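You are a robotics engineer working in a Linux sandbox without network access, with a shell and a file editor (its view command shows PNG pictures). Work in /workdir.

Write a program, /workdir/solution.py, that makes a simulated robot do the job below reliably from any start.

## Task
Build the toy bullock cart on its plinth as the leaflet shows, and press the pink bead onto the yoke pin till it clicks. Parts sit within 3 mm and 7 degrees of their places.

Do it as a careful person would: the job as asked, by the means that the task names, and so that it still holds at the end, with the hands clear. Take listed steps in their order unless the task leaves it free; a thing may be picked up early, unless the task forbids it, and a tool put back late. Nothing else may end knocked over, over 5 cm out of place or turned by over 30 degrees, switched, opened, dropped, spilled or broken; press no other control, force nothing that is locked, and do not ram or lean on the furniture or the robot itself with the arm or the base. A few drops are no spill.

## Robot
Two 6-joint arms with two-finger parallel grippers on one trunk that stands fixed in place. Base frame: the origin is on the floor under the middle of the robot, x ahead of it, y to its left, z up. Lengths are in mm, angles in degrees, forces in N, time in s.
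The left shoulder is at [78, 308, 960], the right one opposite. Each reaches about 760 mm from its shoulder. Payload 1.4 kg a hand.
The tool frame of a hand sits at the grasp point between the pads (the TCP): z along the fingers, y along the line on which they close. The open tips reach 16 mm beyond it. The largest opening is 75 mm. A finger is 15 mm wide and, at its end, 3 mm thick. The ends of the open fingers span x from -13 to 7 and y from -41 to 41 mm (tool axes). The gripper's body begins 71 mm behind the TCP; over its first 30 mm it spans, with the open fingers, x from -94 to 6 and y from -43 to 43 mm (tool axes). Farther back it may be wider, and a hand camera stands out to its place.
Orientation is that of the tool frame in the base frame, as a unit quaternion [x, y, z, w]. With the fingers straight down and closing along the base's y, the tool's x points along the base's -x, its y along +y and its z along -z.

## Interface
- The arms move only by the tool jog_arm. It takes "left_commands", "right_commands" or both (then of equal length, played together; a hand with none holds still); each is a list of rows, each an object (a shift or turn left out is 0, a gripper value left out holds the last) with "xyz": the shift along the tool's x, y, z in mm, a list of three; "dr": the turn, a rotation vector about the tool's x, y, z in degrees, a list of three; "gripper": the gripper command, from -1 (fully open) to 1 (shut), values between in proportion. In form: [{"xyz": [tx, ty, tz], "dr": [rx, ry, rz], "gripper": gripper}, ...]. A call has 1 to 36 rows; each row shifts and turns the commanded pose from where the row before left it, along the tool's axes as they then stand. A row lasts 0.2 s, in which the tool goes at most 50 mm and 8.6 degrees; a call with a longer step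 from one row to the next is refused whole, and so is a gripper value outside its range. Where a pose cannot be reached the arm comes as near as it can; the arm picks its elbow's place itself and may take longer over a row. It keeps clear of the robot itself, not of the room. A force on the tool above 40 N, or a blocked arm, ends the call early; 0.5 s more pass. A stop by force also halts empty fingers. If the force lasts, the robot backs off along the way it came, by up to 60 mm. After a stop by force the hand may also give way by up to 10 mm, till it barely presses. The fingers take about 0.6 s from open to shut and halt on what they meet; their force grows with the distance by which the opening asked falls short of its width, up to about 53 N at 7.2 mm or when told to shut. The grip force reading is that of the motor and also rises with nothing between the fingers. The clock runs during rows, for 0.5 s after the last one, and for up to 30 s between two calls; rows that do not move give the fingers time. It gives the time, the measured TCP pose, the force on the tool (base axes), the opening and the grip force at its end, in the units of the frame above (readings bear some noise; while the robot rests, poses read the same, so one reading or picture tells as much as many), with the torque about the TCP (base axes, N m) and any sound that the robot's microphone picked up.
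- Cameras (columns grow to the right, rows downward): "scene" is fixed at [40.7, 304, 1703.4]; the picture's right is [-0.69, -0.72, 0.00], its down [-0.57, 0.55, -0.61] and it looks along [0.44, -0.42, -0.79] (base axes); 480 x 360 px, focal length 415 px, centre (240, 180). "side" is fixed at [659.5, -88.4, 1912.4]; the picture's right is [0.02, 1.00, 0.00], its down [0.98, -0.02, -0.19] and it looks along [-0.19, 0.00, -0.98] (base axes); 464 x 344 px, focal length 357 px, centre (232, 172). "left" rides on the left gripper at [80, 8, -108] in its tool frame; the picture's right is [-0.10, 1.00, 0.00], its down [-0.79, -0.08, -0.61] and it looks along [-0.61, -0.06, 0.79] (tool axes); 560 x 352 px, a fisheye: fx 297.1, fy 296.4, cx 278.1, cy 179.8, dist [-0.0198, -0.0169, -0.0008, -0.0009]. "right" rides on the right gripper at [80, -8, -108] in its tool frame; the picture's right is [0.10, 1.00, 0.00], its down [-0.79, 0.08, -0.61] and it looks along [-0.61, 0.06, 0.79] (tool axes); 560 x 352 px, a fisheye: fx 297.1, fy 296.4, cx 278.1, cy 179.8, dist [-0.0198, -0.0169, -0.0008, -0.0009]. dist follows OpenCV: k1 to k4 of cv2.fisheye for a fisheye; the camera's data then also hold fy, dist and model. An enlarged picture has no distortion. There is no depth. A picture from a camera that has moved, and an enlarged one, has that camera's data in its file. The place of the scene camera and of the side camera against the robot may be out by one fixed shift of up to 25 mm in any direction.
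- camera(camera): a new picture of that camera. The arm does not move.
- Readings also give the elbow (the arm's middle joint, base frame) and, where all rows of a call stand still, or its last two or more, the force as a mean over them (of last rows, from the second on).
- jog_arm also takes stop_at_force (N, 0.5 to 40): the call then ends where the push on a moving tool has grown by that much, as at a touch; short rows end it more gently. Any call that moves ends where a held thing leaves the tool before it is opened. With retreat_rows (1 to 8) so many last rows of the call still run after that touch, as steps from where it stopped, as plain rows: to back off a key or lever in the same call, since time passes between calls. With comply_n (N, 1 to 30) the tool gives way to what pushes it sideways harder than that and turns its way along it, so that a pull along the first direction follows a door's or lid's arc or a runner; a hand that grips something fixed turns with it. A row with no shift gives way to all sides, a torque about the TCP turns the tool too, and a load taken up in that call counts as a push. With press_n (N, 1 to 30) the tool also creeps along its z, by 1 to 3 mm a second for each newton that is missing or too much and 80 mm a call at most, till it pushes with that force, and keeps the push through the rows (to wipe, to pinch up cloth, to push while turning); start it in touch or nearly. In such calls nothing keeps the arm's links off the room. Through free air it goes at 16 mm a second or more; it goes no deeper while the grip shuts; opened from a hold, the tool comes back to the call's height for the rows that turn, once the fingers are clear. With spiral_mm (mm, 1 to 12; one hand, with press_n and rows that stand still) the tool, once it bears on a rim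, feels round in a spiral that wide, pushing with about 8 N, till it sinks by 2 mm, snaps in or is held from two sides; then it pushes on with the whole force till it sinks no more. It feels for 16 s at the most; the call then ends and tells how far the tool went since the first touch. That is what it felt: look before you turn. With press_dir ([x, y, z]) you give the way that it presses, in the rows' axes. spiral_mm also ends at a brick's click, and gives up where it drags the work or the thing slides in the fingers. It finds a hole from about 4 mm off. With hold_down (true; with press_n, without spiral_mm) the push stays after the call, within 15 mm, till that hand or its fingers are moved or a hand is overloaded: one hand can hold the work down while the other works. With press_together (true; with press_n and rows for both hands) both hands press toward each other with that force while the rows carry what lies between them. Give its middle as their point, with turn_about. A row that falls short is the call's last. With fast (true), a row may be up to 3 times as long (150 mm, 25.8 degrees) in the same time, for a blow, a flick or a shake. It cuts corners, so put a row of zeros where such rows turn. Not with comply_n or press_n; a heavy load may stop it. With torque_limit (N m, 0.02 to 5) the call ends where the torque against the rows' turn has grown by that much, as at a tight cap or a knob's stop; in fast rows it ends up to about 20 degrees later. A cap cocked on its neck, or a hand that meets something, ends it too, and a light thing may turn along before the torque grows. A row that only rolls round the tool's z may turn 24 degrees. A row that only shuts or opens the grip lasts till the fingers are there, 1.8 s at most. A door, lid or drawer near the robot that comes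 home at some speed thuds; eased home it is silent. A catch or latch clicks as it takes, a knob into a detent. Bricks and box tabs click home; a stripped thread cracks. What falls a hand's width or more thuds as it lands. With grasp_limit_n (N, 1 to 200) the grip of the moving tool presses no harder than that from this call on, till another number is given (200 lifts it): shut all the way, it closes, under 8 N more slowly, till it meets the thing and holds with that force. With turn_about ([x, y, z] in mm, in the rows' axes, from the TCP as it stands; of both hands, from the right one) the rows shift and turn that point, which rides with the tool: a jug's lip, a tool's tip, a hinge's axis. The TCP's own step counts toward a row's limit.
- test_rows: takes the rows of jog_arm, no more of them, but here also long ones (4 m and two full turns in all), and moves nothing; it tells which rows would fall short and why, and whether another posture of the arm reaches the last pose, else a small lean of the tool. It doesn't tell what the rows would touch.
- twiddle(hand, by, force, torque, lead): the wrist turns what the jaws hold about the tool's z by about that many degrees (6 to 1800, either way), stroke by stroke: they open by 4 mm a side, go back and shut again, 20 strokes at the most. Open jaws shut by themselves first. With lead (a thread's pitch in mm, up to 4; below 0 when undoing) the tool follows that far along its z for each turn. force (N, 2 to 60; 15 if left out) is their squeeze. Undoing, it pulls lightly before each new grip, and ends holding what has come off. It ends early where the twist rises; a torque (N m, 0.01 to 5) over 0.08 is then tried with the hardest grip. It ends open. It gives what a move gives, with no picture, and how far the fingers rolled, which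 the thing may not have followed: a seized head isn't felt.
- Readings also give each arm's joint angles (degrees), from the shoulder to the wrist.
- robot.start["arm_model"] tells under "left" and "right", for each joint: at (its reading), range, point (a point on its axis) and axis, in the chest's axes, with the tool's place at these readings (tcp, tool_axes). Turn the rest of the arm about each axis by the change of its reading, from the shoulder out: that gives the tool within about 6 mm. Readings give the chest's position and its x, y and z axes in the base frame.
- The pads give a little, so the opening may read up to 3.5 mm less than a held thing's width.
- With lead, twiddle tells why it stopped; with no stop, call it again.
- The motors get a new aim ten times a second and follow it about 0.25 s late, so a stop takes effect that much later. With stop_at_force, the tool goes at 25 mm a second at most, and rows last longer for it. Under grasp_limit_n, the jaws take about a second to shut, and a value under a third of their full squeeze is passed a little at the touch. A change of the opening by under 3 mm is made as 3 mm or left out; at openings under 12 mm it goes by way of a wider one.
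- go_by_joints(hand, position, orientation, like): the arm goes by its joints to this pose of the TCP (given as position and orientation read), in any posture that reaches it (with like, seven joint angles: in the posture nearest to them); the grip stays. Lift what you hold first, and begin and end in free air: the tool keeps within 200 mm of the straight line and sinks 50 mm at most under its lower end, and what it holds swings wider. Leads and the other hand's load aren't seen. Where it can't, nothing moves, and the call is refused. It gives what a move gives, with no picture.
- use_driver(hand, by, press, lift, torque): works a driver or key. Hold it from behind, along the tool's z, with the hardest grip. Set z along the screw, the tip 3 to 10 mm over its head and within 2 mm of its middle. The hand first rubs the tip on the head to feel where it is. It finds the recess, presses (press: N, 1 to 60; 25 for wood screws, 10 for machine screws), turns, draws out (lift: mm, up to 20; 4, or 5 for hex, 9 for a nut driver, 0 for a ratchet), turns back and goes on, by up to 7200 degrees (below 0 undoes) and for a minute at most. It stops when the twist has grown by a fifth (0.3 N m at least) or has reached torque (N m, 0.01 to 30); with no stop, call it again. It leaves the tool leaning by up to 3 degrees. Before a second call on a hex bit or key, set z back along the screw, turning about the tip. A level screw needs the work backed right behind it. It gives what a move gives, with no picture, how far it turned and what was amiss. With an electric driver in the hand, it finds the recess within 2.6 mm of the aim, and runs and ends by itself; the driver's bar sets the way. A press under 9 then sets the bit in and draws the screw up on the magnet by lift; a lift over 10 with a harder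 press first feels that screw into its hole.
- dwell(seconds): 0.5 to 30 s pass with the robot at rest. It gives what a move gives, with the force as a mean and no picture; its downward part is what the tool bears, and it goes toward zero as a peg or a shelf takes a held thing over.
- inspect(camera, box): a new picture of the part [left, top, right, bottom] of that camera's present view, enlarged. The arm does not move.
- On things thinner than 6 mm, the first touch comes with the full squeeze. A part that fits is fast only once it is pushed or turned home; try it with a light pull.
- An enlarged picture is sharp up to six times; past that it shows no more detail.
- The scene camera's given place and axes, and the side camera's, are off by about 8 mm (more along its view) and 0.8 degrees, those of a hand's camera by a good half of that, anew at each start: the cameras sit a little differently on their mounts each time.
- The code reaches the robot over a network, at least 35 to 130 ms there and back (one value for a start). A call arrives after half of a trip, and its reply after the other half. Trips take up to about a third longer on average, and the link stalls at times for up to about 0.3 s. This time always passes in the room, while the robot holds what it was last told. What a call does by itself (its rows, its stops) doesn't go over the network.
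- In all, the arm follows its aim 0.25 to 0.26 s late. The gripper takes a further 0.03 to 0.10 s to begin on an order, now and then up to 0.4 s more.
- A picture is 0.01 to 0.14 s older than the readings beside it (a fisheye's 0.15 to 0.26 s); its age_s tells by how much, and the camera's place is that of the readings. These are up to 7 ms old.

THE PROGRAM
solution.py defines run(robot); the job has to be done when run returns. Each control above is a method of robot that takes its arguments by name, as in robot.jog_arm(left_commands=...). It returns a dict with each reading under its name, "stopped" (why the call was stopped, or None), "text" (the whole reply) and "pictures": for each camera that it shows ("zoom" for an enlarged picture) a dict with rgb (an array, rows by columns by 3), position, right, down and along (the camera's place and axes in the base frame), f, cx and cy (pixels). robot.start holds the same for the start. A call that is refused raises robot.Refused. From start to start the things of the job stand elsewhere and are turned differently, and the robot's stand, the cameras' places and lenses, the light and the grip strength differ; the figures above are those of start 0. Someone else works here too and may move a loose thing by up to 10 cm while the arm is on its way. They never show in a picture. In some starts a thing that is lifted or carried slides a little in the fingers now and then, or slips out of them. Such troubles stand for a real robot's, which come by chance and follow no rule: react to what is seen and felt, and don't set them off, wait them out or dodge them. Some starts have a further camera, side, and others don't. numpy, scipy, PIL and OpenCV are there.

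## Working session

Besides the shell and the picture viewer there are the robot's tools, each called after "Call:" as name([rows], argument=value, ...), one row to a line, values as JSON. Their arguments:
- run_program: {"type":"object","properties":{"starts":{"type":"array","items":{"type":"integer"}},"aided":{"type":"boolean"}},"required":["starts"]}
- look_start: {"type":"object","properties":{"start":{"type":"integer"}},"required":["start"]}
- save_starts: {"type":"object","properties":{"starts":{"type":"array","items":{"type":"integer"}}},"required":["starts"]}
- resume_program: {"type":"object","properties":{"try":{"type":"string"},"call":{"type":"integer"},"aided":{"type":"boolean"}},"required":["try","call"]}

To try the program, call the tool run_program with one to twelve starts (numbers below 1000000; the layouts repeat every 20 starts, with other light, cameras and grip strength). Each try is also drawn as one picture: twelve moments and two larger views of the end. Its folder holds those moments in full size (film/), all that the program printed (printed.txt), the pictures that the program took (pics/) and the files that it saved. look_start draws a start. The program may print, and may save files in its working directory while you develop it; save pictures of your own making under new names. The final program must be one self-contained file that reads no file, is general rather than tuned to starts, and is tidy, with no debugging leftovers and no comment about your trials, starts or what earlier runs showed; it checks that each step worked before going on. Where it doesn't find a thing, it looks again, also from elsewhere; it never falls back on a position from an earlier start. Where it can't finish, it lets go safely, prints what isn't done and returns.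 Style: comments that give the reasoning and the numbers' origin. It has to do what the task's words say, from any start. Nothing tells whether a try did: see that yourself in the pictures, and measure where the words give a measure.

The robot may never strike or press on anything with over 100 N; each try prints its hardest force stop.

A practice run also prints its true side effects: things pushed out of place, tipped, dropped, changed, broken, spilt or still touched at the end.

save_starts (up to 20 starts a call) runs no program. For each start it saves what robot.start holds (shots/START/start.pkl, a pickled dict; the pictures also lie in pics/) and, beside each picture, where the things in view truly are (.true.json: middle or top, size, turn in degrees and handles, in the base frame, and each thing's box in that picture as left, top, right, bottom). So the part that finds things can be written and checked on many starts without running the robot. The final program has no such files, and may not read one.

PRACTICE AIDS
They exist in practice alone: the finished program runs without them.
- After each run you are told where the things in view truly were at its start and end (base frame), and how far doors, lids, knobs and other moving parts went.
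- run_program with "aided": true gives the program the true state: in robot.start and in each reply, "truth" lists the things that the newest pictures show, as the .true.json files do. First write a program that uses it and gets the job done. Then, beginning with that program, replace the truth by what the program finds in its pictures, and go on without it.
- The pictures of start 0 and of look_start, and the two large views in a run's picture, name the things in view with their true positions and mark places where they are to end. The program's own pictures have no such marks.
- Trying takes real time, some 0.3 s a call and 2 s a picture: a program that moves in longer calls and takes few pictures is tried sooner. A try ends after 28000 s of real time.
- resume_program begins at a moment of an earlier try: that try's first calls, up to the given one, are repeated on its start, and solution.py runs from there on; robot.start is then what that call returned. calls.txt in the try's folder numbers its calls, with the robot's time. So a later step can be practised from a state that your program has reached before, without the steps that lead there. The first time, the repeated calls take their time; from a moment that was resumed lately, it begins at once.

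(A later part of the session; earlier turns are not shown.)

```bash
cd /workdir; cat src/a_geometry.py src/b_parts.py
```

```text
import itertools

import cv2
import numpy as np
from scipy.spatial import ConvexHull, cKDTree
from scipy.spatial.transform import Rotation

X, Y, Z = np.eye(3)
DEG = np.pi / 180


# ---------------------------------------------------------------- poses (4 x 4 matrices, mm)

def unit(v):
    v = np.asarray(v, float)
    return v / np.maximum(np.linalg.norm(v, axis=-1, keepdims=True), 1e-12)


def frame(rotation=np.eye(3), position=(0, 0, 0)):
    """A pose, or a stack of poses, from rotation matrices and positions."""
    rotation, position = np.asarray(rotation, float), np.asarray(position, float)
    pose = np.zeros(np.broadcast_shapes(rotation.shape[:-2], position.shape[:-1]) + (4, 4))
    pose[..., :3, :3], pose[..., :3, 3], pose[..., 3, 3] = rotation, position, 1
    return pose


def shift(*position):
    return frame(position=position[0] if len(position) == 1 else position)


def turn(axis, angle=1.0):
    """The turn about an axis by an angle in radians, or by each of an array of angles."""
    vector = np.asarray(angle, float)[..., None] * np.asarray(axis, float)
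    return frame(Rotation.from_rotvec(vector.reshape(-1, 3)).as_matrix().reshape(vector.shape[:-1] + (3, 3)))


def inverse(pose):
    rotation = np.swapaxes(pose[..., :3, :3], -1, -2)
    return frame(rotation, -(rotation @ pose[..., :3, 3:])[..., 0])


def carry(pose, points):
    """Points of a frame, given in the frame that its pose is given in."""
    return np.asarray(points, float) @ np.swapaxes(pose[..., :3, :3], -1, -2) + (
        pose[..., None, :3, 3] if pose.ndim > 2 else pose[:3, 3])


def rotvec(pose):
    return Rotation.from_matrix(pose[..., :3, :3]).as_rotvec()


def small_pose(step):
    """The pose for six numbers: a rotation vector and a shift."""
    return shift(step[3:]) @ turn(step[:3])


def adjoint(pose):
    """Maps a small motion in a frame's own axes to the same motion about the origin of the outer frame."""
    rotation = pose[:3, :3]
    return np.block([[rotation, np.zeros((3, 3))], [np.cross(pose[:3, 3], rotation.T).T, rotation]])


def along(axis, position=(0, 0, 0)):
    """A frame whose z lies along the axis."""
    z = unit(axis)
    x = unit(np.cross(Y if abs(z[1]) < 0.9 else X, z))
    return frame(np.c_[x, np.cross(z, x), z], position)


def angle_between(a, b):
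    return np.arccos(np.clip(np.sum(unit(a) * unit(b), -1), -1, 1))


def dot(a, b):
    return np.einsum('...i,...i->...', a, b)


def spread_out(count):
    """Directions spread evenly over the sphere."""
    z, angle = np.linspace(-1, 1, count), np.arange(count) * np.pi * (3 - np.sqrt(5))
    return np.c_[np.sqrt(1 - z * z) * np.cos(angle), np.sqrt(1 - z * z) * np.sin(angle), z]


SPREAD_OUT = spread_out(200)


# ---------------------------------------------------------------- solids

class Lathe:
    """A turned solid. The profile runs from bottom to top as (radius, height[, paint up to here])."""

    def __init__(self, paint, profile, pose=np.eye(4)):
        self.pose, self.paints = pose, []
        for point in profile[1:]:
            self.paints.append(PAINT_NUMBER[point[2] if len(point) > 2 else paint])
        self.profile = np.array([point[:2] for point in profile], float)


class Block:
    """The convex hull of some corners."""

    def __init__(self, paint, corners):
        self.paint, self.corners = PAINT_NUMBER[paint], np.array(corners, float)


def box(paint, xs, ys, zs):
    return Block(paint, list(itertools.product(xs, ys, zs)))


def rod(paint, start, end, radius, end_radius=None):
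    length = np.linalg.norm(np.subtract(end, start))
    return Lathe(paint, [(0, 0), (radius, 0), (end_radius or radius, length), (0, length)],
                 along(np.subtract(end, start), start))


def ball(paint, centre, radius, length=None, axis=Z):
    arc = np.linspace(0, np.pi, 9)
    return Lathe(paint, list(zip(radius * np.sin(arc), -(length or radius) * np.cos(arc))), along(axis, centre))


def mouth(centre, radius, axis=Z):
    """A hole as it looks from outside: a dark disc that lies just on the surface."""
    return Lathe('hole', [(radius, 0), (radius, 0.03), (0, 0.04)], along(axis, centre))


def steps(length, spacing, least=1):
    """Fractions that divide a length evenly."""
    count = max(least, int(length / spacing + 0.63))
    return (np.arange(count) + 0.5) / count


class Shape:
    """A rigid set of solids, laid out for ray casting, for finding its edges and for clearance checks."""

    def __init__(self, solids, spacing=1.0, grain=2.5):
        self.spacing, self.grain = spacing, grain
        self.cones, self.planes, self.blocks, self.creases, self.flanks, self.skin = [], [], [], [], [], []
        for solid in solids:
            (self.add_lathe if isinstance(solid, Lathe) else self.add_block)(solid)
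        self.cones = np.reshape(self.cones, (-1, 12))     # base, axis, radius, its growth, height, paint, reach, side
        self.planes = np.reshape(self.planes, (-1, 16, 4))
        self.blocks = np.reshape(self.blocks, (-1, 5))    # middle, reach, paint
        self.creases = np.vstack(self.creases)            # point, tangent, both normals, sharp or not, spacing
        self.flanks = np.vstack(self.flanks + [np.zeros((0, 11))])   # point of the axis, axis, radius, normal, side, spacing
        skin = np.vstack(self.skin)
        self.points, self.normals, self.paints = skin[:, :3], skin[:, 3:6], skin[:, 6].astype(int)
        self.middle = (self.points.min(0) + self.points.max(0)) / 2
        self.reach = np.linalg.norm(self.points - self.middle, axis=1).max() + grain
        # A golden-ratio sequence: any share of the edge points picked by it is spread evenly.
        self.lots = np.arange(len(self.creases) + len(self.flanks)) * 0.6180339887 % 1
        self.extremes = self.points[np.unique(np.argmax(self.points @ SPREAD_OUT.T, 0))]
        self.faces = {}

    def add_lathe(self, lathe):
        x, y, axis = lathe.pose[:3, :3].T
        origin, profile = lathe.pose[:3, 3], lathe.profile
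        spans = np.diff(profile, axis=0)
        normals = unit(spans[:, ::-1] * [1, -1])

        def ring(radius, spacing, least, phase=0.0):
            angles = 2 * np.pi * (steps(2 * np.pi * radius, spacing, least) + phase)
            return np.outer(np.cos(angles), x) + np.outer(np.sin(angles), y)

        for i, ((radius, height), (wider, higher), (outward, upward)) in enumerate(zip(profile, spans, normals)):
            base, length, paint = origin + height * axis, np.hypot(wider, higher), lathe.paints[i]
            rise = higher if abs(higher) > 0.01 else 0.01      # a flat face is a very low cone
            reach = np.hypot(max(radius, radius + wider), higher / 2)
            self.cones.append([*base, *axis, radius, wider, rise, paint, reach, 1])
            for t in steps(length, self.grain):
                out = ring(radius + t * wider, self.grain, 3, 0.37 * t)
                self.skin.append(np.c_[base + t * higher * axis + (radius + t * wider) * out,
                                       outward * out + upward * axis, np.full(len(out), paint)])
            if abs(outward) > 0.2 and length > 0.2:
                ts = steps(length, self.spacing)
                self.flanks += [np.array([[*(base + t * higher * axis), *axis, radius + t * wider, outward, upward,
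                                           side, length / len(ts)] for t in ts]) for side in (1, -1)]
            if radius > 0 and (i > 0 or np.allclose(profile[0], profile[-1])):
                out = ring(radius, self.spacing, 16)
                sharp = normals[i - 1] @ normals[i] < np.cos(28 * DEG) or lathe.paints[i - 1] != paint
                self.creases.append(np.c_[base + radius * out, np.cross(axis, out),
                                          normals[i - 1, 0] * out + normals[i - 1, 1] * axis, outward * out + upward * axis,
                                          np.tile([sharp, 2 * np.pi * radius / len(out)], (len(out), 1))])

    def add_block(self, block):
        corners, hull = block.corners, ConvexHull(block.corners)
        faces = {}
        for plane in hull.equations:
            faces[tuple(np.flatnonzero(abs(corners @ plane[:3] + plane[3]) < 1e-6))] = plane
        faces = sorted(faces.items())
        self.planes.append(np.array([faces[i % len(faces)][1] for i in range(16)]))
        middle = corners.mean(0)
        self.blocks.append([*middle, np.linalg.norm(corners - middle, axis=1).max(), block.paint])
        for (one, plane), (other, next_plane) in itertools.combinations(faces, 2):
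            ends = corners[sorted(set(one) & set(other))]
            if len(ends) == 2:
                length = np.linalg.norm(ends[1] - ends[0])
                ts = steps(length, self.spacing)
                sharp = plane[:3] @ next_plane[:3] < np.cos(28 * DEG)
                self.creases.append(np.c_[ends[0] + np.outer(ts, ends[1] - ends[0]), np.tile(
                    [*unit(ends[1] - ends[0]), *plane[:3], *next_plane[:3], sharp, length / len(ts)], (len(ts), 1))])
                ts = steps(length, self.grain)
                self.skin.append(np.c_[ends[0] + np.outer(ts, ends[1] - ends[0]), np.tile(
                    [*unit(plane[:3] + next_plane[:3]), block.paint], (len(ts), 1))])
        for members, plane in faces:
            face = along(plane[:3], corners[members[0]])
            flat = carry(inverse(face), corners[list(members)])
            low, size = flat.min(0), np.ptp(flat, axis=0)
            grid = np.meshgrid(*[low[k] + size[k] * steps(size[k], self.grain) for k in (0, 1)], [0])
            points = carry(face, np.stack(grid, -1).reshape(-1, 3))
            points = points[(points @ hull.equations[:, :3].T + hull.equations[:, 3]).max(1) < 1e-6]
            self.skin.append(np.c_[points, np.tile([*plane[:3], block.paint], (len(points), 1))])

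    def outline(self, eye):
        """Points and tangents of all edges, whether each may show from the eye, and the length it stands for."""
        c, f = self.creases, self.flanks
        one, other = dot(eye - c[:, :3], c[:, 6:9]) > 0, dot(eye - c[:, :3], c[:, 9:12]) > 0
        shows = (one != other) | (one & (c[:, 12] > 0))
        # A cone's silhouette lies where its normal is square to the line of sight.
        axis, radius, outward, upward, side = f[:, 3:6], f[:, 6], f[:, 7], f[:, 8], f[:, 9]
        height = dot(eye - f[:, :3], axis)
        toward = eye - f[:, :3] - height[:, None] * axis
        cos = (radius - upward * height / outward) / (np.linalg.norm(toward, axis=1) + 1e-9)
        sin = side * np.sqrt(np.clip(1 - cos * cos, 0, 1))
        out = cos[:, None] * unit(toward) + sin[:, None] * np.cross(axis, unit(toward))
        return (np.vstack([c[:, :3], f[:, :3] + radius[:, None] * out]),
                np.vstack([c[:, 3:6], outward[:, None] * axis - upward[:, None] * out]),
                np.r_[shows, abs(cos) < 0.98], np.r_[c[:, 13], f[:, 10]])

    def face(self, way):
        """What shows from afar in one of the SPREAD_OUT directions: 100 points, their paints and the area."""
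        if way not in self.faces:
            view = along(SPREAD_OUT[way], self.middle)
            flat, eye = carry(inverse(view), self.extremes), carry(view, 3000 * Z)
            low, size = flat.min(0)[:2], np.ptp(flat, axis=0)[:2]
            grid = low + size * np.c_[np.arange(500) * 0.6180339887 % 1, steps(500, 1)]
            rays = unit(carry(view, np.c_[grid, np.zeros(500)]) - eye)
            distance, owner, paint, _ = Stage([(self, np.eye(4))], eye).cast(rays)
            hits = np.flatnonzero(owner == 0) if owner.max() == 0 else np.zeros(1, int)
            some = hits[(steps(100, 1) * len(hits)).astype(int)]
            self.faces[way] = eye + distance[some, None] * rays[some], paint[some], size.prod() * len(hits) / 500
        return self.faces[way]


class Stage:
    """Placed shapes as seen from one eye; tells what rays from that eye meet first."""

    def __init__(self, placed, eye):
        cones, planes, blocks = [], [], []
        for number, (shape, pose) in enumerate(placed):
            rotation, position = pose[:3, :3], pose[:3, 3] - eye
            c, b, normals = shape.cones, shape.blocks, shape.planes[..., :3] @ rotation.T
            cones.append(np.c_[c[:, :3] @ rotation.T + position, c[:, 3:6] @ rotation.T, c[:, 6:11], np.full(len(c), number)])
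            planes.append(np.dstack([normals, shape.planes[..., 3] - normals @ position]))
            blocks.append(np.c_[b[:, :3] @ rotation.T + position, b[:, 3:], np.full(len(b), number)])
        self.cones, self.planes, self.blocks = np.vstack(cones), np.vstack(planes), np.vstack(blocks)

    @staticmethod
    def near_pairs(rays, middles, reaches):
        """The rays and solids for which the ray meets the solid's bounding ball."""
        square = dot(middles, middles) - reaches ** 2
        least = np.where(square > 0, np.sqrt(abs(square)), -1e9)
        return np.nonzero(rays @ middles.T > least)

    def cast(self, rays):
        """For each unit ray: distance, number of the shape (-1 for none), paint and normal."""
        c = self.cones
        i, k = self.near_pairs(rays, c[:, :3] + c[:, 3:6] * c[:, 8:9] / 2, c[:, 10])
        c, d = c[k], rays[i]
        base, axis, slope = c[:, :3], c[:, 3:6], c[:, 7] / c[:, 8]
        z0, z1 = -dot(base, axis), dot(d, axis)
        r0, r1 = c[:, 6] + slope * z0, slope * z1
        qa, qb, qc = 1 - z1 * z1 - r1 * r1, -dot(base, d) - z0 * z1 - r0 * r1, dot(base, base) - z0 * z0 - r0 * r0
        square = qb * qb - qa * qc
        ts = (np.array([[1], [-1]]) * np.sqrt(abs(square)) - qb) / (qa + 1e-15)
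        share = (z0 + ts * z1) / c[:, 8]
        t = np.where((square > 0) & (share >= 0) & (share <= 1) & (ts > 0), ts, np.inf).min(0)
        hit = np.isfinite(t)
        c, t, i, axis = c[hit], t[hit], i[hit], axis[hit]
        out = t[:, None] * d[hit] - c[:, :3]
        out = unit(out - dot(out, axis)[:, None] * axis)
        hits = [np.c_[i, t, c[:, 11], c[:, 9], unit(c[:, 8:9] * out - c[:, 7:8] * axis)]]

        i, k = self.near_pairs(rays, self.blocks[:, :3], self.blocks[:, 3])
        planes = self.planes[k]
        facing = dot(planes[..., :3], rays[i, None]) + 1e-12
        ts = -planes[..., 3] / facing
        entries = np.where(facing < 0, ts, -np.inf)
        t = entries.max(1)
        hit = (t < np.where(facing > 0, ts, np.inf).min(1)) & (t > 0)
        hits.append(np.c_[i, t, self.blocks[k, 5], self.blocks[k, 4], planes[np.arange(len(k)), entries.argmax(1), :3]][hit])

        hits = np.vstack(hits)
        hits = hits[np.argsort(hits[:, 1])]
        which, first = np.unique(hits[:, 0].astype(int), return_index=True)
        result = np.tile([1e5, -1, 0, 0, 0, 0], (len(rays), 1))
        result[which] = hits[first, 1:]
        return result[:, 0], result[:, 1].astype(int), result[:, 2].astype(int), result[:, 3:]


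# ---------------------------------------------------------------- what things look like
# Sizes in mm, measured in enlarged pictures of the parts.

# Usual colour (RGB), and how much brightness and hue vary with the light (as logarithms).
PAINTS = {
    'unknown': (90, 90, 90, 1.2, 0.6),
    'table': (82, 102, 119, 0.4, 0.1),
    'tray': (157, 119, 79, 0.3, 0.09),
    'maroon': (84, 42, 34, 0.35, 0.15),
    'black': (30, 22, 20, 0.5, 0.17),
    'hole': (50, 26, 13, 0.5, 0.4),
    'peg': (165, 128, 86, 0.35, 0.11),
    'orange': (215, 113, 44, 0.25, 0.2),
    'red': (130, 42, 28, 0.35, 0.28),
    'yellow': (160, 118, 33, 0.35, 0.27),
    'green': (50, 92, 49, 0.35, 0.2),
    'blue': (49, 69, 119, 0.35, 0.2),
    'pink': (176, 68, 107, 0.35, 0.2),
    'white': (186, 175, 159, 0.3, 0.08),
    'paper': (180, 170, 159, 0.3, 0.08),
    'brass': (100, 80, 42, 0.5, 0.22),
    'skin': (145, 85, 50, 0.3, 0.15),
    'grey': (66, 63, 62, 0.6, 0.08),
}
PAINT_NUMBER = {name: number for number, name in enumerate(PAINTS)}

TABLE_TOP = 740
TRAY_HEIGHT = 16
PLINTH_HALF = np.array([138, 64])
SLAB, POST_TOP = ~15.50, ~66.00          # heights of the plinth's top and of its posts
POCKET_X, POCKET_Y, POCKET_FLOOR = ~62.00, ~38.00, ~5.50
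BED_X = ~-71.60                        # where the middle of the bed lies on the plinth
PEG_X = ~51.40                         # the plinth's pegs, from the middle of the bed
DECK = ~8.98                          # thickness of the bed
STAKE_X, STAKE_Y, RIDER_X = ~43.98, ~22.50, ~22.01
AXLE_Z, PIN_Y = ~-7.65, ~59.42            # the axle's height, and the cross holes in it
HUB, BOLSTER = ~9.90, ~30.08             # half the length of a hub, and of the block that it rests against
YOKE_X, POLE_TOP, SEAT_TOP = ~165.10, ~8.35, ~14.24
STAKE_TOP = ~39.83
BACK = ~47.55                          # height of the axis of a bullock's body


def peg(length, radius=2.5):
    """The profile of a peg with a pointed end, up to the shoulder at height 0."""
    return [(0, -length, 'peg'), (~1.38, -length, 'peg'), (radius, ~1.46 - length, 'peg'), (radius, 0, 'peg')]


def plinth_shape():
    (long, wide), half_x, half_y = PLINTH_HALF, ~35.50, ~13.50
    back, front = POCKET_X - half_x, POCKET_X + half_x
    solids = [box('maroon', (-long, back), (-wide, wide), (0, SLAB)), box('maroon', (front, long), (-wide, wide), (0, SLAB)),
              box('maroon', (back, front), (-wide, wide), (0, POCKET_FLOOR))]
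    for ys in ((-wide, -POCKET_Y - half_y), (half_y - POCKET_Y, POCKET_Y - half_y), (POCKET_Y + half_y, wide)):
        solids.append(box('maroon', (back, front), ys, (POCKET_FLOOR, SLAB)))
    for side, zs in itertools.product((1, -1), ((~0.08, ~1.70), (~10.88, ~12.29))):       # lines of the painted band
        solids.append(box('peg', (-135, 135), (side * wide, side * (wide + 0.05)), zs))
    for x in (BED_X - PEG_X, BED_X + PEG_X):
        solids.append(Lathe('black', [(~9.19, SLAB), (~7.63, ~21.39), (~5.84, ~39.26), (~7.64, ~58.57), (~7.95, POST_TOP),
                                      (2.6, POST_TOP), (2.6, ~73.13, 'peg'), (1.5, 74.7, 'peg'), (0, 74.7, 'peg')], shift(x, 0, 0)))
    solids.append(Lathe('black', [(~6.29, SLAB), (~4.41, ~22.24), (~2.87, ~38.53), (~4.60, ~58.88), (~5.61, POST_TOP), (0, POST_TOP)],
                        shift(BED_X + YOKE_X, 0, 0)))
    return Shape(solids, 1.5, 3)


def bed_shape():
    long, wide, pole, block, seat, stub = ~60.06, ~29.94, ~5.12, ~7.51, ~3.01, ~4.87
    pin = ~2.46
    solids = [box('orange', (-long, long), (-wide, wide), (0, DECK)),
              box('orange', (long, 234 - long), (-pole, pole), (0, POLE_TOP)),
              box('maroon', (-block, block), (-BOLSTER, BOLSTER), (~-15.82, 0)),
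              box('peg', (YOKE_X - seat, YOKE_X + seat), (-seat, seat), (POLE_TOP, SEAT_TOP)),
              Lathe('peg', [(pin, SEAT_TOP), (pin, ~23.26), (1.6, 25), (0, 25)], shift(YOKE_X, 0, 0))]
    for side in (1, -1):
        solids += [Lathe('peg', [(stub, BOLSTER), (stub, ~68.39), (3, 71), (0, 71)], along(side * Y, (0, 0, AXLE_Z))),
                   mouth((0, side * PIN_Y, AXLE_Z + stub - 0.1), ~2.08)]
        solids += [mouth((x, y, DECK), ~2.91) for x, y in ((side * PEG_X, 0), (side * RIDER_X, 0), (0, side * STAKE_Y),
                                                        (STAKE_X, side * STAKE_Y), (-STAKE_X, side * STAKE_Y))]
    return Shape(solids)


def wheel_shape():
    inner, side, tyre, outer, bore, nose, belly = ~33.83, ~3.97, ~2.99, ~41.34, ~6.40, ~8.27, ~10.69
    shoulder, lip = ~2.41, ~40.26
    solids = [Lathe('red', [(inner, -side), (lip, -side), (outer, -tyre), (outer, tyre, 'black'), (lip, side), (inner, side),
                            (inner, -side)]),
              Lathe('green', [(bore, -HUB), (nose, -HUB), (belly, -shoulder), (belly, shoulder), (nose, HUB), (bore, HUB),
                              (bore, -HUB)])]
    for angle in np.arange(8) * 45 * DEG:
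        way = np.array([np.cos(angle), np.sin(angle), 0])
        solids.append(rod('yellow', 10 * way, inner * way, ~2.17))
    return Shape(solids, 1.5)


def linchpin_shape():
    pin, length, top = ~1.88, ~10.96, ~18.18
    return Shape([Lathe('brass', [(0, -length), (~0.42, -length), (pin, ~-9.94), (pin, 0), (~4.73, 0), (~5.62, ~1.41), (~5.93, ~13.45),
                                  (~3.97, top), (0, top)])], 0.6, 1.5)


def stake_shape(paint):
    return Shape([Lathe(paint, peg(9) + [
        (~5.78, 0), (~5.82, ~3.99), (~4.70, ~7.69, 'black'), (~5.61, ~11.70), (~5.86, ~26.07), (~4.90, ~31.95), (~5.48, ~35.53, 'black'),
        (~5.53, ~35.59), (~6.02, STAKE_TOP), (~2.39, STAKE_TOP), (~2.59, ~48.97, 'peg'), (~0.62, 52, 'peg'), (0, 52, 'peg')])], 0.8, 2)


def churn_shape():
    return Shape([Lathe('blue', peg(9) + [
        (~7.89, 0), (~12.12, ~5.63), (~13.70, ~13.89), (~13.38, ~16.99, 'white'), (~12.13, ~21.99), (~5.98, ~30.43), (~6.81, ~35.01),
        (~9.11, ~39.53), (~9.47, ~45.95), (0, 47)])])


def driver_shape():
    top = ~64.45
    return Shape([Lathe('white', peg(9) + [
        (~10.92, 0), (~11.96, ~5.98), (~10.42, ~20.04), (~10.28, ~23.86, 'pink'), (~10.98, ~34.04), (~4.96, ~40.92), (~7.18, ~43.78, 'skin'),
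        (~7.97, ~53.33, 'skin'), (~8.98, ~53.08, 'pink'), (~12.15, ~57.24, 'pink'), (~9.76, top, 'pink'), (0, top, 'pink')])])


def bead_shape():
    top = ~19.07
    return Shape([Lathe('pink', [(0, 0), (~2.69, 0, 'hole'), (~6.39, 0), (~7.58, ~3.48), (~7.47, ~13.99), (~6.07, ~15.77), (~3.43, top),
                                 (0, top)])], 0.6, 1.5)


def rail_shape():
    return Shape([box('green', (-56, 56), (-6, 6), (0, 8))] + [mouth((x, 0, 8), ~2.75) for x in (-STAKE_X, 0, STAKE_X)])


def yoke_shape():
    long, wide, high, hole = ~57.81, ~5.70, ~6.67, ~3.33
    return Shape([box('blue', (-long, long), (-wide, wide), (0, high)), box('hole', (-hole, hole), (-hole, hole), (high, high + 0.04))])


def bullock_shape():
    long, wide, base = ~34.40, ~13.03, ~6.64
    solids = [box('green', (-long, long), (-wide, wide), (0, base)),
              Lathe('white', [(0, ~-37.72), (~7.62, ~-36.77), (~12.35, ~-31.29), (~13.70, ~-17.76), (~14.11, ~-15.85, 'yellow'),
                              (~14.15, ~2.20, 'red'), (~13.64, ~4.06, 'yellow'), (~13.68, ~17.03), (~12.15, ~24.72), (0, ~37.16)],
                    along(X, (0, 0, BACK))),
              ball('white', (~13.16, 0, ~62.35), ~7.78),
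              rod('white', (~20.85, 0, ~49.59), (~45.58, 0, ~54.70), ~7.92, ~7.30),
              Lathe('white', [(0, ~-1.93), (~3.97, 0), (~8.46, ~7.07), (~5.07, ~23.40), (~4.36, ~27.40, 'black'), (0, 24, 'black')],
                    along((1, 0, ~-0.62), (~44.94, 0, ~60.72))),
              rod('black', (~-39.39, 0, ~49.51), (~-39.58, 0, ~25.95), 1.3)]
    for side in (1, -1):
        horn = [(~48.12, side * ~4.40, ~62.57), (~48.11, side * ~10.83, ~68.79), (~48.07, side * ~11.20, ~77.50), (~49.17, side * ~6.34, 85)]
        solids += [rod('orange', horn[i], horn[i + 1], 2.6 - 0.6 * i, 2 - 0.6 * i) for i in range(3)]
        solids += [Lathe('white', [(~3.75, base), (~3.55, ~10.47, 'black'), (~2.95, ~19.56), (~5.59, 42)], shift(x, side * ~6.98, 0))
                   for x in (~19.90, ~-24.00)]
    return Shape(solids, 1.3)


# The trays: origin in the middle of the top; x runs from the near edge to the far one.
LEFT_HOLES = [(~-110.05, ~65.11), (~-110.04, ~0.04)]
RIGHT_HOLES = [(~-85.12, ~-49.90), (~-85.26, ~-108.16)]
BED_AT = (65, 60, 20)
WHEELS_AT = [(-50, 65.5, 29.2), (-50, -59.5, 29.2)]
STAKES_AT = [(x, y, 0) for x in (-105.5, -55.5) for y in (105, 55, 5)]       # the first and the last are yellow
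RAILS_AT = [(-0.5, 63, 8), (44.5, 63, 8)]
YOKE_AT = (89.5, 63.5, 8)
TRAY_HALF = np.array([140, 135])


def tray_shape(holes, radius, battens):
    return Shape([box('tray', *np.outer(TRAY_HALF, (-1, 1)), (-TRAY_HEIGHT, 0))] + [mouth((x, y, 0), radius) for x, y in holes]
                 + [box('tray', xs, (y - 3, y + 3), (0, height)) for xs, y, height in battens], 2, 4)


def left_tray_shape():
    return tray_shape(LEFT_HOLES, ~2.48, [((~29.78, ~100.30), y, BED_AT[2]) for y in (~26.59, ~97.05)])


def right_tray_shape():
    return tray_shape(RIGHT_HOLES, ~3.26, [((~-18.69, ~108.78), y, YOKE_AT[2]) for y in (~40.96, ~85.80)])


# A finger in tool axes, with its pad at y = 0. Each level is z, then the spans in x and in y.
FINGER = np.array([(-71, -85, 7, 3, 23), (-56.2, -69.3, 8.5, 3.2, 22.5), (-12.8, -31.8, 8, 0.85, 5.9), (14.6, -7.2, 7, 0, 2.4),
                   (16, -3.4, 4.7, 0, 1.8)])


def finger_spans(z):
    return [np.interp(z, FINGER[:, 0], span) for span in FINGER.T[1:]]


def finger_shape(side):
    rings = [[(x, side * y, level[0]) for x in level[1:3] for y in level[3:]] for level in FINGER]
    return Shape([Block('grey', low + high) for low, high in zip(rings, rings[1:])], 1, 3)


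def palm_shape():
    """The gripper's body, with the camera on its stalk and the motor that rolls it."""
    return Shape([box('grey', (-94, 6), (-50, 50), (-90, -71)), rod('grey', (-44, 0, -90), (-44, 0, -200), 29),
                  box('grey', (-20, 76), (-9, 9), (-124, -114))], 8, 8)


def leaflet_shape():
    """A board that leans back on a stand. The origin is the middle of its lower edge."""
    wide, back, high = ~210.00, ~143.00, ~270.00
    return Shape([Block('paper', [(x + thick, y, z) for x, z in ((0, 0), (back, high)) for thick in (0, 3) for y in (-wide, wide)]),
                  box('paper', (3, ~190.00), (-wide, wide), (0, 3))], 4, 8)
```

```bash
cd /workdir; cat src/c_sight.py src/d_search.py
```

```text
# ---------------------------------------------------------------- belief: where things are, and how sure that is

class Node:
    """A frame that hangs on a parent frame. Its uncertain numbers are a slice of the belief's state."""

    def __init__(self, belief, name, shape=None, size=6):
        self.belief, self.name, self.shape = belief, name, shape
        self.parent, self.local = None, np.eye(4)
        self.slots = slice(len(belief.spread), len(belief.spread) + size)
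        belief.spread = np.pad(belief.spread, (0, size))
        belief.nodes.append(self)

    def pose(self):
        return self.local if self.parent is None else self.parent.pose() @ self.local

    def middle(self):
        return carry(self.pose(), self.shape.middle)

    def rides_on(self, other):
        return self is other or (self.parent is not None and self.parent.rides_on(other))

    def motion(self):
        """How each number of the state turns and shifts this frame (about the base frame's origin)."""
        motion = np.zeros((6, len(self.belief.spread))) if self.parent is None else self.parent.motion()
        if self.slots.stop > self.slots.start:
            motion[:, self.slots] += adjoint(self.pose())
        return motion

    def correct(self, step):
        self.local = self.local @ small_pose(step)

    def put(self, parent, local, degrees, mm):
        """Forgets all that was known: the frame now stands at that pose on the parent, give or take so much."""
        self.parent, self.local = parent, local
        self.belief.spread[self.slots], self.belief.spread[:, self.slots] = 0, 0
        self.loosen(degrees, mm)

    def loosen(self, degrees, mm, about=None):
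        """Allows for a chance turn and shift: one figure each, or three along the parent's axes."""
        if about is None:
            about = np.zeros(3) if self.shape is None else self.shape.middle
        axes = adjoint(frame(self.local[:3, :3].T, about)) * np.r_[np.ones(3) * degrees * DEG, np.ones(3) * mm]
        self.belief.spread[self.slots, self.slots] += axes @ axes.T

    def hand_over(self, parent):
        """Hangs the frame on another parent where it stands; what is known of its pose is kept."""
        pose, change = self.pose(), np.eye(len(self.belief.spread))
        motion = self.motion() - (0 if parent is None else parent.motion())
        change[self.slots] = adjoint(inverse(pose)) @ motion
        self.belief.spread = change @ self.belief.spread @ change.T
        self.parent, self.local = parent, pose if parent is None else inverse(parent.pose()) @ pose

    def motion_against(self, other, point):
        """As motion, but relative to another frame and about a point."""
        return adjoint(shift(-point)) @ (self.motion() - (0 if other is None else other.motion()))

    def doubt(self, other, point):
        """The covariance of one of its points relative to another frame."""
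        motion = self.motion_against(other, point)[3:]
        return motion @ self.belief.spread @ motion.T


def opponent(colours):
    """Logarithmic brightness, red against green and yellow against blue. Differences ignore a colour cast."""
    return np.log(colours + 12) @ np.array([[1 / 3, 1, 0.5], [1 / 3, -1, 0.5], [1 / 3, 0, -1]], np.float32)


PAINT_TABLE = np.array(list(PAINTS.values()), np.float32)
PAINT_COLOUR = opponent(PAINT_TABLE[:, :3])


class Picture:
    """An enlarged picture; those have no distortion."""

    def __init__(self, data, camera, blur=0.8):
        self.camera, self.focal, self.centre = camera, data['f'], np.array([data['cx'], data['cy']]) - 0.5
        self.rgb = cv2.GaussianBlur(data['rgb'].astype(np.float32), (0, 0), blur)
        self.size = np.array(self.rgb.shape[1::-1])

    def reduced(self, size):
        if size == 1:
            return self
        small = cv2.resize(self.rgb, None, fx=1 / size, fy=1 / size, interpolation=cv2.INTER_AREA)
        cx, cy = (self.centre + 0.5) / size
        return Picture({'rgb': small, 'f': self.focal / size, 'cx': cx, 'cy': cy}, self.camera, 0.5)

    def project(self, points):
        """Pixels and depths of points."""
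        seen = carry(inverse(self.camera.pose()), points)
        return seen[..., :2] / np.maximum(seen[..., 2:], 1) * self.focal + self.centre, seen[..., 2]

    def rays(self, pixels):
        return unit(np.c_[(pixels - self.centre) / self.focal, np.ones(len(pixels))]) @ self.camera.pose()[:3, :3].T

    def level_points(self, pixels, height):
        """Where the rays through these pixels come down to that height."""
        eye, rays = self.camera.pose()[:3, 3], self.rays(pixels)
        return eye + rays * (height - eye[2]) / np.minimum(rays[:, 2:], -0.05)

    def holds(self, pixels, margin=0):
        return np.all((pixels >= margin) & (pixels <= self.size - 1 - margin), -1)

    def may_show(self, thing):
        pixel, depth = self.project(thing.middle())
        reach = thing.shape.reach
        return depth > -reach and (depth < 1.5 * reach or self.holds(pixel, -1.5 * self.focal * reach / depth))


def sample(image, pixels):
    pixels = pixels.astype(np.float32)
    return cv2.remap(image, pixels[..., 0], pixels[..., 1], cv2.INTER_LINEAR, borderMode=cv2.BORDER_REPLICATE)


class Edges:
    """The edge points of one thing that should show in a picture, with the paints on their two sides."""

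    REACH = 9       # pixels searched on either side

    def __init__(self, picture, thing, stage, number, count):
        self.picture, self.thing, self.middle = picture, thing, thing.middle()
        pose, camera = thing.pose(), picture.camera.pose()
        eye = camera[:3, 3]
        points, tangents, shows, lengths = thing.shape.outline(carry(inverse(pose), eye))
        index = np.flatnonzero(shows)
        points = carry(pose, points[index])
        pixels, depths = picture.project(points)
        runs = picture.project(points + 0.1 * tangents[index] @ pose[:3, :3].T)[0] - pixels
        lengths = 10 * np.linalg.norm(runs, axis=1) * lengths[index] * (picture.holds(pixels, 4) & (depths > 30))
        keep = thing.shape.lots[index] < lengths / max(3, lengths.sum() / count)
        index, points, pixels, depths = index[keep], points[keep], pixels[keep], depths[keep]
        normals = unit(runs[keep][:, ::-1] * [1, -1])

        # One ray through each point tells whether it is hidden, one on either side what lies there.
        hits = stage.cast(picture.rays(np.vstack([pixels, pixels - 1.3 * normals, pixels + 1.3 * normals])))
        distance, owner, paint, facing = (hit.reshape(3, len(points), *hit.shape[1:]) for hit in hits)
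        behind = distance - np.linalg.norm(points - eye, axis=1)
        slack = 1 + 8 * depths / picture.focal
        own = (owner[1:] == number) & (abs(behind[1:]) < 2.5 * slack)
        differs = (paint[1] != paint[2]) | (dot(facing[1], facing[2]) < np.cos(28 * DEG)) | (own[0] != own[1])
        keep = (behind[0] > -0.6) & own.any(0) & differs & np.all(own | (behind[1:] > -slack), 0)
        self.index, self.points, self.pixels, self.normals = index[keep], points[keep], pixels[keep], normals[keep]
        self.paints, self.scale = paint[1:, keep], picture.focal / depths[keep]
        self.outward = (own[0] * 1.0 - own[1])[keep]

        # How each point moves in the picture, and along its normal, as the thing turns about its middle and shifts.
        slope = np.dstack([np.tile(np.eye(2), (len(self), 1, 1)), (picture.centre - self.pixels) / picture.focal])
        slope = slope * self.scale[:, None, None] @ camera[:3, :3].T
        self.flow = np.dstack([np.cross((self.points - self.middle)[:, None], slope), slope])
        self.rows = (self.normals[..., None] * self.flow).sum(1)
        self.jump = PAINT_COLOUR[self.paints[1]] - PAINT_COLOUR[self.paints[0]]
        self.vary = np.sqrt((PAINT_TABLE[self.paints, 3:] ** 2).sum(0))
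        self.plain = (self.paints[0] == self.paints[1])      # a mere crease may not show at all
        self.vary[self.plain] = 0.5, 0.15
        self.worth = np.where(self.plain, 0.25, 1.0)

    def __len__(self):
        return len(self.points)

    def likeness(self, jumps):
        """From 0 to 1: how like the expected edge these changes of colour are (points, candidates, 3)."""
        hue, expected = jumps[..., 1:], self.jump[:, None, 1:]
        # Glare and shade wash hues out, so a good part of the expected change of hue is enough.
        share = np.clip(dot(hue, expected) / (dot(expected, expected) + 1e-6), 0.45, 1.1)
        miss = hue - share[..., None] * expected
        odd = dot(miss, miss) / self.vary[:, 1:] ** 2 + ((jumps[..., 0] - 0.8 * self.jump[:, :1]) / self.vary[:, :1]) ** 2
        strength = jumps[..., 0] ** 2 + 2 * dot(hue, hue)
        faint = 0.004 + 0.03 * (self.jump[:, :1] ** 2 + 2 * dot(expected, expected)) * (self.paints.min(0) > 0)[:, None]
        return strength / (strength + faint) / (1 + odd / 6) ** 3

    def measure(self):
        """Finds, along each normal, the places where the colour changes fastest."""
        offsets = np.arange(-self.REACH - 2, self.REACH + 3)
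        line = self.pixels[:, None] + offsets[:, None] * self.normals[:, None]
        sideways = (self.normals[:, ::-1] * [1.2, -1.2])[:, None]
        colours = sum(sample(self.picture.rgb, line + k * sideways) for k in (-1, 0, 1)) / 3
        change = colours[:, 2:] - colours[:, :-2]
        grey = change.mean(-1, keepdims=True)
        change = np.linalg.norm(grey + 1.5 * (change - grey), axis=-1)
        before, here, after = change[:, :-2], change[:, 1:-1], change[:, 2:]
        peak = (here > before) & (here >= after) & self.picture.holds(line[:, 2:-2], 2)
        self.places = offsets[2:-2] + peak * 0.5 * (after - before) / np.maximum(2 * here - before - after, 1e-6)
        colours = opponent(colours)
        self.weights = peak * self.likeness(colours[:, 4:] - colours[:, :-4])

    def evidence(self, move, blur):
        """What the edges found near the places expected after that move say, as information matrix and vector."""
        miss = self.places - (self.rows @ move)[:, None]
        chances = self.weights * np.exp(-0.5 * (miss / blur) ** 2)
        total = chances.sum(1)
        self.found, self.trust = dot(chances, self.places) / (total + 1e-9), total / (total + 0.08)
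        self.support = self.trust @ self.worth / self.worth.sum()
        # The model's own faults don't average out, so many points count for no more than forty.
        weights = self.trust * np.sqrt(self.worth) / (0.25 * blur ** 2 + (0.12 * self.scale) ** 2) * min(1, 40 / len(self))
        return self.weigh(weights, self.found)

    def weigh(self, weights, offsets):
        # Blur makes an outline look a little too fat or too thin; that mustn't be taken for nearness.
        rows = np.c_[self.rows, self.outward]
        matrix, vector = rows.T * weights @ rows, rows.T * weights @ offsets
        tie = matrix[:6, 6] / (matrix[6, 6] + 1 / 0.5 ** 2)
        return matrix[:6, :6] - np.outer(tie, matrix[6, :6]), vector[:6] - tie * vector[6]

    def agreement(self, colours, moves, step):
        """How much of the outline meets edges in a blurred picture, for each set of moves (points, sets, 2)."""
        pixels, across = self.pixels[:, None] + moves, (0.7 * step + 1) * self.normals[:, None]
        scores = self.likeness(sample(colours, pixels + across) - sample(colours, pixels - across))
        return self.worth @ np.where(self.picture.holds(pixels), scores, 0.15)


class Belief:
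    """One Kalman filter over the poses of all things, hands and cameras, fed with the edges in pictures."""

    def __init__(self):
        self.nodes, self.spread = [], np.zeros((0, 0))
        self.scenery = []       # all that has a shape and a known place

    def correct(self, step):
        for node in self.nodes:
            if step[node.slots].any():
                node.correct(step[node.slots])

    def remember(self):
        return [(node, dict(vars(node))) for node in self.nodes], self.spread.copy(), list(self.scenery)

    def restore(self, memory):
        for node, state in memory[0]:
            vars(node).update(state)
        self.spread, self.scenery = memory[1].copy(), list(memory[2])

    def edges(self, picture, things, count):
        shown = [thing for thing in self.scenery if picture.may_show(thing)]
        stage = Stage([(thing.shape, thing.pose()) for thing in shown], picture.camera.pose()[:3, 3])
        edges = [Edges(picture, thing, stage, shown.index(thing), count) for thing in things if thing in shown]
        return [e for e in edges if e.worth.sum() >= 8]

    def track(self, picture, things):
        """Corrects the belief by a picture. Returns, for each thing that should show, the share of its edges found."""
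        moved = self.rough_fit(picture, things)
        moved, self.spread, edges = self.fit(picture, things, self.spread, moved,
                                             [(3.5, 3, 2.5, 2), (2.5, 1.8, 1.4), (1.5, 1.2, 1.2)], 350)
        picture.edges = edges
        return {e.thing: e.support for e in edges}

    def fit(self, picture, things, spread, moved, rounds, count):
        """An iterated Kalman update, begun that far from the prior. Each round finds the edges anew and then
        narrows down on them. Returns the whole step made in the state, the new covariance and the edges."""
        for blurs in rounds:
            edges = self.edges(picture, things, count)
            if not edges:
                self.correct(-moved)
                return 0 * moved, spread, []
            for e in edges:
                e.measure()
            motion = np.vstack([e.thing.motion_against(picture.camera, e.middle) for e in edges])
            reach = spread @ motion.T
            doubt, start, move = motion @ reach, -motion @ moved, np.zeros(len(motion))
            for blur in blurs:
                matrix, vector = np.zeros_like(doubt), np.zeros_like(move)
                for k, e in enumerate(edges):
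                    own = slice(6 * k, 6 * k + 6)
                    evidence = e.evidence(move[own], blur)
                    if e.support > 0.4:
                        matrix[own, own], vector[own] = evidence
                gain = np.linalg.inv(np.eye(len(move)) + matrix @ doubt)
                pull = gain @ (vector - matrix @ start)
                move = start + doubt @ pull
            self.correct(reach @ pull - moved)
            moved = reach @ pull
        spread = spread - reach @ gain @ matrix @ reach.T
        return moved, (spread + spread.T) / 2, edges

    def rough_fit(self, picture, things):
        """Brings the outlines to within a few pixels. Returns the step made in the state.

        Each thing in turn, the plainest first, is slid over the picture as far as its doubt allows, with all
        that would have to move along. The best few places are tried out in a reduced picture."""
        moved, spread, done = np.zeros(len(self.spread)), self.spread, set()
        edges = self.edges(picture, things, 100)
        while any(e.thing not in done for e in edges):
            leader = max((e for e in edges if e.thing not in done), key=lambda e: e.worth.sum() * np.ptp(e.pixels, axis=0).min())
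            done.add(leader.thing)
            motions = {e: e.thing.motion_against(picture.camera, e.middle) for e in edges}
            slide = leader.flow.mean(0) @ motions[leader]
            doubt = slide @ spread @ slide.T
            if np.trace(doubt) < 3.5 ** 2:
                continue
            radius = min(3.5 * np.sqrt(np.linalg.eigvalsh(doubt)[-1]) + 3, 250)
            step = np.clip(radius / 11, 1.5, max(1.5, np.ptp(leader.pixels, axis=0).max() / 20, radius / 25))
            shifts = step * (np.argwhere(np.ones((2 * int(radius / step) + 1,) * 2)) - int(radius / step))
            doubt += np.eye(2) * (step / 2) ** 2
            far = dot(shifts @ np.linalg.inv(doubt), shifts)
            shifts, far = shifts[far < 14], far[far < 14]
            states = spread @ slide.T @ np.linalg.inv(doubt)
            group = []
            for e in edges:
                own = e.flow.mean(0) @ motions[e]
                if e is leader or np.trace(own @ states @ doubt @ (own @ states).T) > 0.75 * np.trace(own @ spread @ own.T):
                    group.append(e)
            colours = opponent(cv2.GaussianBlur(picture.rgb, (0, 0), 0.45 * step))
            scores = sum(e.agreement(colours, np.swapaxes(e.flow @ (motions[e] @ states) @ shifts.T, 1, 2), step) for e in group)
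            scores = scores / sum(e.worth.sum() for e in group) - 0.003 * far
            usual, top, tries = np.median(scores), scores.max(), []
            group, sizes = [e.thing for e in group], [size for size in (4, 2) if step > 1.5 * size] + [1]
            while len(tries) < 3 and scores.max() >= top - 0.35 * (top - usual):
                best = np.argmax(scores)
                scores[np.linalg.norm(shifts - shifts[best], axis=1) < 3.5 * step] = -1
                tried = states @ shifts[best]
                self.correct(tried)
                for size in sizes:
                    tried, after, found = self.fit(picture.reduced(size), group, spread, tried, [(4, 3, 2.5, 2, 1.5)], 120)
                support = sum(e.support * e.worth.sum() for e in found) / (sum(e.worth.sum() for e in found) + 3)
                tries.append((support - 0.003 * far[best], tried, after))
                self.correct(-tried)
            support, tried, after = max(tries, key=lambda one: one[0])
            if support > 0.4:
                self.correct(tried)
                moved, spread = moved + tried, after
                edges = self.edges(picture, things, 100)
        return moved


# ---------------------------------------------------------------- finding a thing whose place is unknown

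class Odds:
    """For each pixel and paint: the log odds that it shows this paint and not what is known to be there."""

    CELL = 4        # the known things are drawn with one ray for so many pixels each way

    def __init__(self, picture, known):
        self.picture, self.eye = picture, picture.camera.pose()[:3, 3]
        colours = opponent(picture.rgb)
        # Each paint may be seen in plain light, in shadow or in glare.
        self.chances = np.dstack([self.chance(colours, paint, 0, 1) + 0.4 * self.chance(colours, paint, -0.6, 0.9)
                                  + 0.1 * self.chance(colours, paint, 0.45, 0.55) for paint in range(len(PAINTS))])
        count = -(-picture.size // self.CELL)
        cells = np.stack(np.meshgrid(*[np.arange(n) for n in count]), -1).reshape(-1, 2)
        self.rays = picture.rays((cells + 0.5) * self.CELL - 0.5).reshape(*count[::-1], 3)
        self.depth, self.paint = np.full(count[::-1], 1e5), np.zeros(count[::-1], int)
        self.add(known)

    @staticmethod
    def chance(colours, paint, lighter, strength):
        usual, (light, hue) = PAINT_COLOUR[paint], 0.8 * PAINT_TABLE[paint, 3:]
        # Glare and shade change how strong a hue is far more than which hue it is.
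        way, across = (unit(usual[1:]), 0.04 + 0.2 * hue) if np.linalg.norm(usual[1:]) > 0.1 else (X[:2], hue)
        axes = np.array([[1 / light, 0, 0], [0, *way / hue], [0, -way[1] / across, way[0] / across]], np.float32)
        miss = (colours - np.float32([usual[0] + lighter, *strength * usual[1:]])) @ axes.T
        return 1 / np.float32(light * hue * across) / (1 + dot(miss, miss) / 7) ** 5

    def add(self, things):
        """Takes in more known things."""
        for thing in things:
            reach = np.arcsin(min(1, thing.shape.reach / np.linalg.norm(thing.middle() - self.eye)))
            cells = np.nonzero(angle_between(self.rays, thing.middle() - self.eye) < (reach if reach < 1.5 else np.pi))
            depth, _, paint, _ = Stage([(thing.shape, thing.pose())], self.eye).cast(self.rays[cells])
            self.paint[cells] = np.where(depth < self.depth[cells], paint, self.paint[cells])
            self.depth[cells] = np.minimum(depth, self.depth[cells])
        shares = np.eye(len(PAINTS), dtype=np.float32)[self.paint]
        shares = np.minimum(1, 4 * cv2.GaussianBlur(shares, (0, 0), 0.8))
        shares = cv2.resize(shares, None, fx=self.CELL, fy=self.CELL)[:self.picture.size[1], :self.picture.size[0]]
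        # Anything may show in the room around and on the printed leaflet, so a match counts for little there.
        dull = np.where(np.isin(list(PAINTS), ('blue', 'pink', 'red', 'orange')), 0.3, 1).astype(np.float32)
        most = 3 - 2.8 * np.maximum(dull * shares[..., [PAINT_NUMBER['unknown']]], shares[..., [PAINT_NUMBER['paper']]])
        shares += 0.3 * np.isin(list(PAINTS), ('unknown', 'table'))
        self.odds = np.clip(np.log(self.chances / (shares * self.chances).max(-1, keepdims=True)), -1.5, most)
        self.blurred = {}

    def maps(self, blur):
        blur = 2.0 ** np.round(np.log2(max(blur, 0.5)))
        if blur not in self.blurred:
            self.blurred[blur] = cv2.blur(self.odds, (2 * int(1.3 * blur) + 1,) * 2)
        return self.blurred[blur]

    def seeds(self, shape, allowed, count):
        """Points on the rays through the likeliest patches of the shape's paints."""
        height = TABLE_TOP + 4 + np.ptp(shape.points, axis=0).min() / 2
        points = self.eye + self.rays * (height - self.eye[2]) / np.minimum(self.rays[..., 2:], -0.05)
        usable = allowed(points)
        if not usable.any():
            return []
        shares = np.bincount(np.concatenate([shape.face(way)[1] for way in (100, 150, 190)]), minlength=len(PAINTS)) / 300
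        odds = cv2.resize(self.odds[..., shares > 0.08].max(-1), points.shape[1::-1], interpolation=cv2.INTER_AREA)
        scale = self.picture.focal / np.median(self.picture.project(points[usable])[1]) / self.CELL
        odds = np.where(usable, cv2.GaussianBlur(odds, (0, 0), max(0.5, 0.22 * shape.reach * scale)), -9)
        seeds = []
        while len(seeds) < count and odds.max() > 0.05:
            seeds.append(points[np.unravel_index(np.argmax(odds), odds.shape)])
            odds[np.linalg.norm(points - seeds[-1], axis=-1) < 0.8 * shape.reach + 6] = -9
        return seeds

    def score(self, shape, poses, blur):
        """The odds summed over the area (mm²) that the shape would cover in each pose; blur is in mm."""
        toward = carry(inverse(poses), self.eye[None])[:, 0] - shape.middle
        ways, which = np.unique(np.argmax(toward @ SPREAD_OUT.T, 1), return_inverse=True)
        points, paints, areas = (np.array(part)[which] for part in zip(*map(shape.face, ways)))
        points = carry(poses, points)
        pixels, depths = self.picture.project(points)
        inside = self.picture.holds(pixels)
        column, row = np.moveaxis(np.where(inside[..., None], pixels + 0.5, 0).astype(int), -1, 0)
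        shows = inside & (np.linalg.norm(points - self.eye, axis=-1) < self.depth[row // self.CELL, column // self.CELL] + 8)
        return areas * np.mean(shows * self.maps(blur * self.picture.focal / np.mean(depths))[row, column, paints], 1)

    def best_poses(self, shape, turns, seed, settle, count):
        """The best few distinct poses near a seed, among those turns and small changes of them, with their scores."""
        def placed(turns, middles):
            return settle(shift(middles) @ turns @ shift(-shape.middle))

        step, random = 0.16 * shape.reach + 0.8, np.random.default_rng(0)
        grid = np.array([(x, y, 0) for x in range(-3, 4) for y in range(-3, 4) if x * x + y * y < 11]) * step
        # Standing and lying poses differ in height; each is moved along the line of sight to the seed.
        heights = carry(placed(turns, seed), shape.middle[None])[:, 0, 2:]
        middles = self.eye + (seed - self.eye) * (heights - self.eye[2]) / (seed[2] - self.eye[2])
        poses = placed(turns[:, None], middles[:, None] + grid)
        scores = self.score(shape, poses.reshape(-1, 4, 4), step / 2).reshape(len(turns), -1)
        poses = poses[np.arange(len(turns)), scores.argmax(1)][np.argsort(-scores.max(1))[:16]]
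        for size in (0.6, 0.4, 0.25, 0.15):
            changes = random.normal(size=(len(poses), 24, 3)) * size * (np.arange(24) > 0)[:, None]
            tried = placed(turn(Z, 14 * DEG * changes[..., 2]) @ frame(poses[:, None, :3, :3]),
                           carry(poses, shape.middle[None]) + step * changes * (1, 1, 0))
            scores = self.score(shape, tried.reshape(-1, 4, 4), step * size / 2).reshape(len(poses), -1)
            poses = tried[np.arange(len(poses)), scores.argmax(1)]
        best = []
        for score, pose in sorted(zip(scores.max(1), poses), key=lambda one: -one[0]):
            if len(best) < count and all(np.linalg.norm(carry(pose, shape.extremes) - carry(other, shape.extremes), axis=1).mean()
                                         > 0.3 * shape.reach for _, other in best):
                best.append((score, pose))
        return best
```

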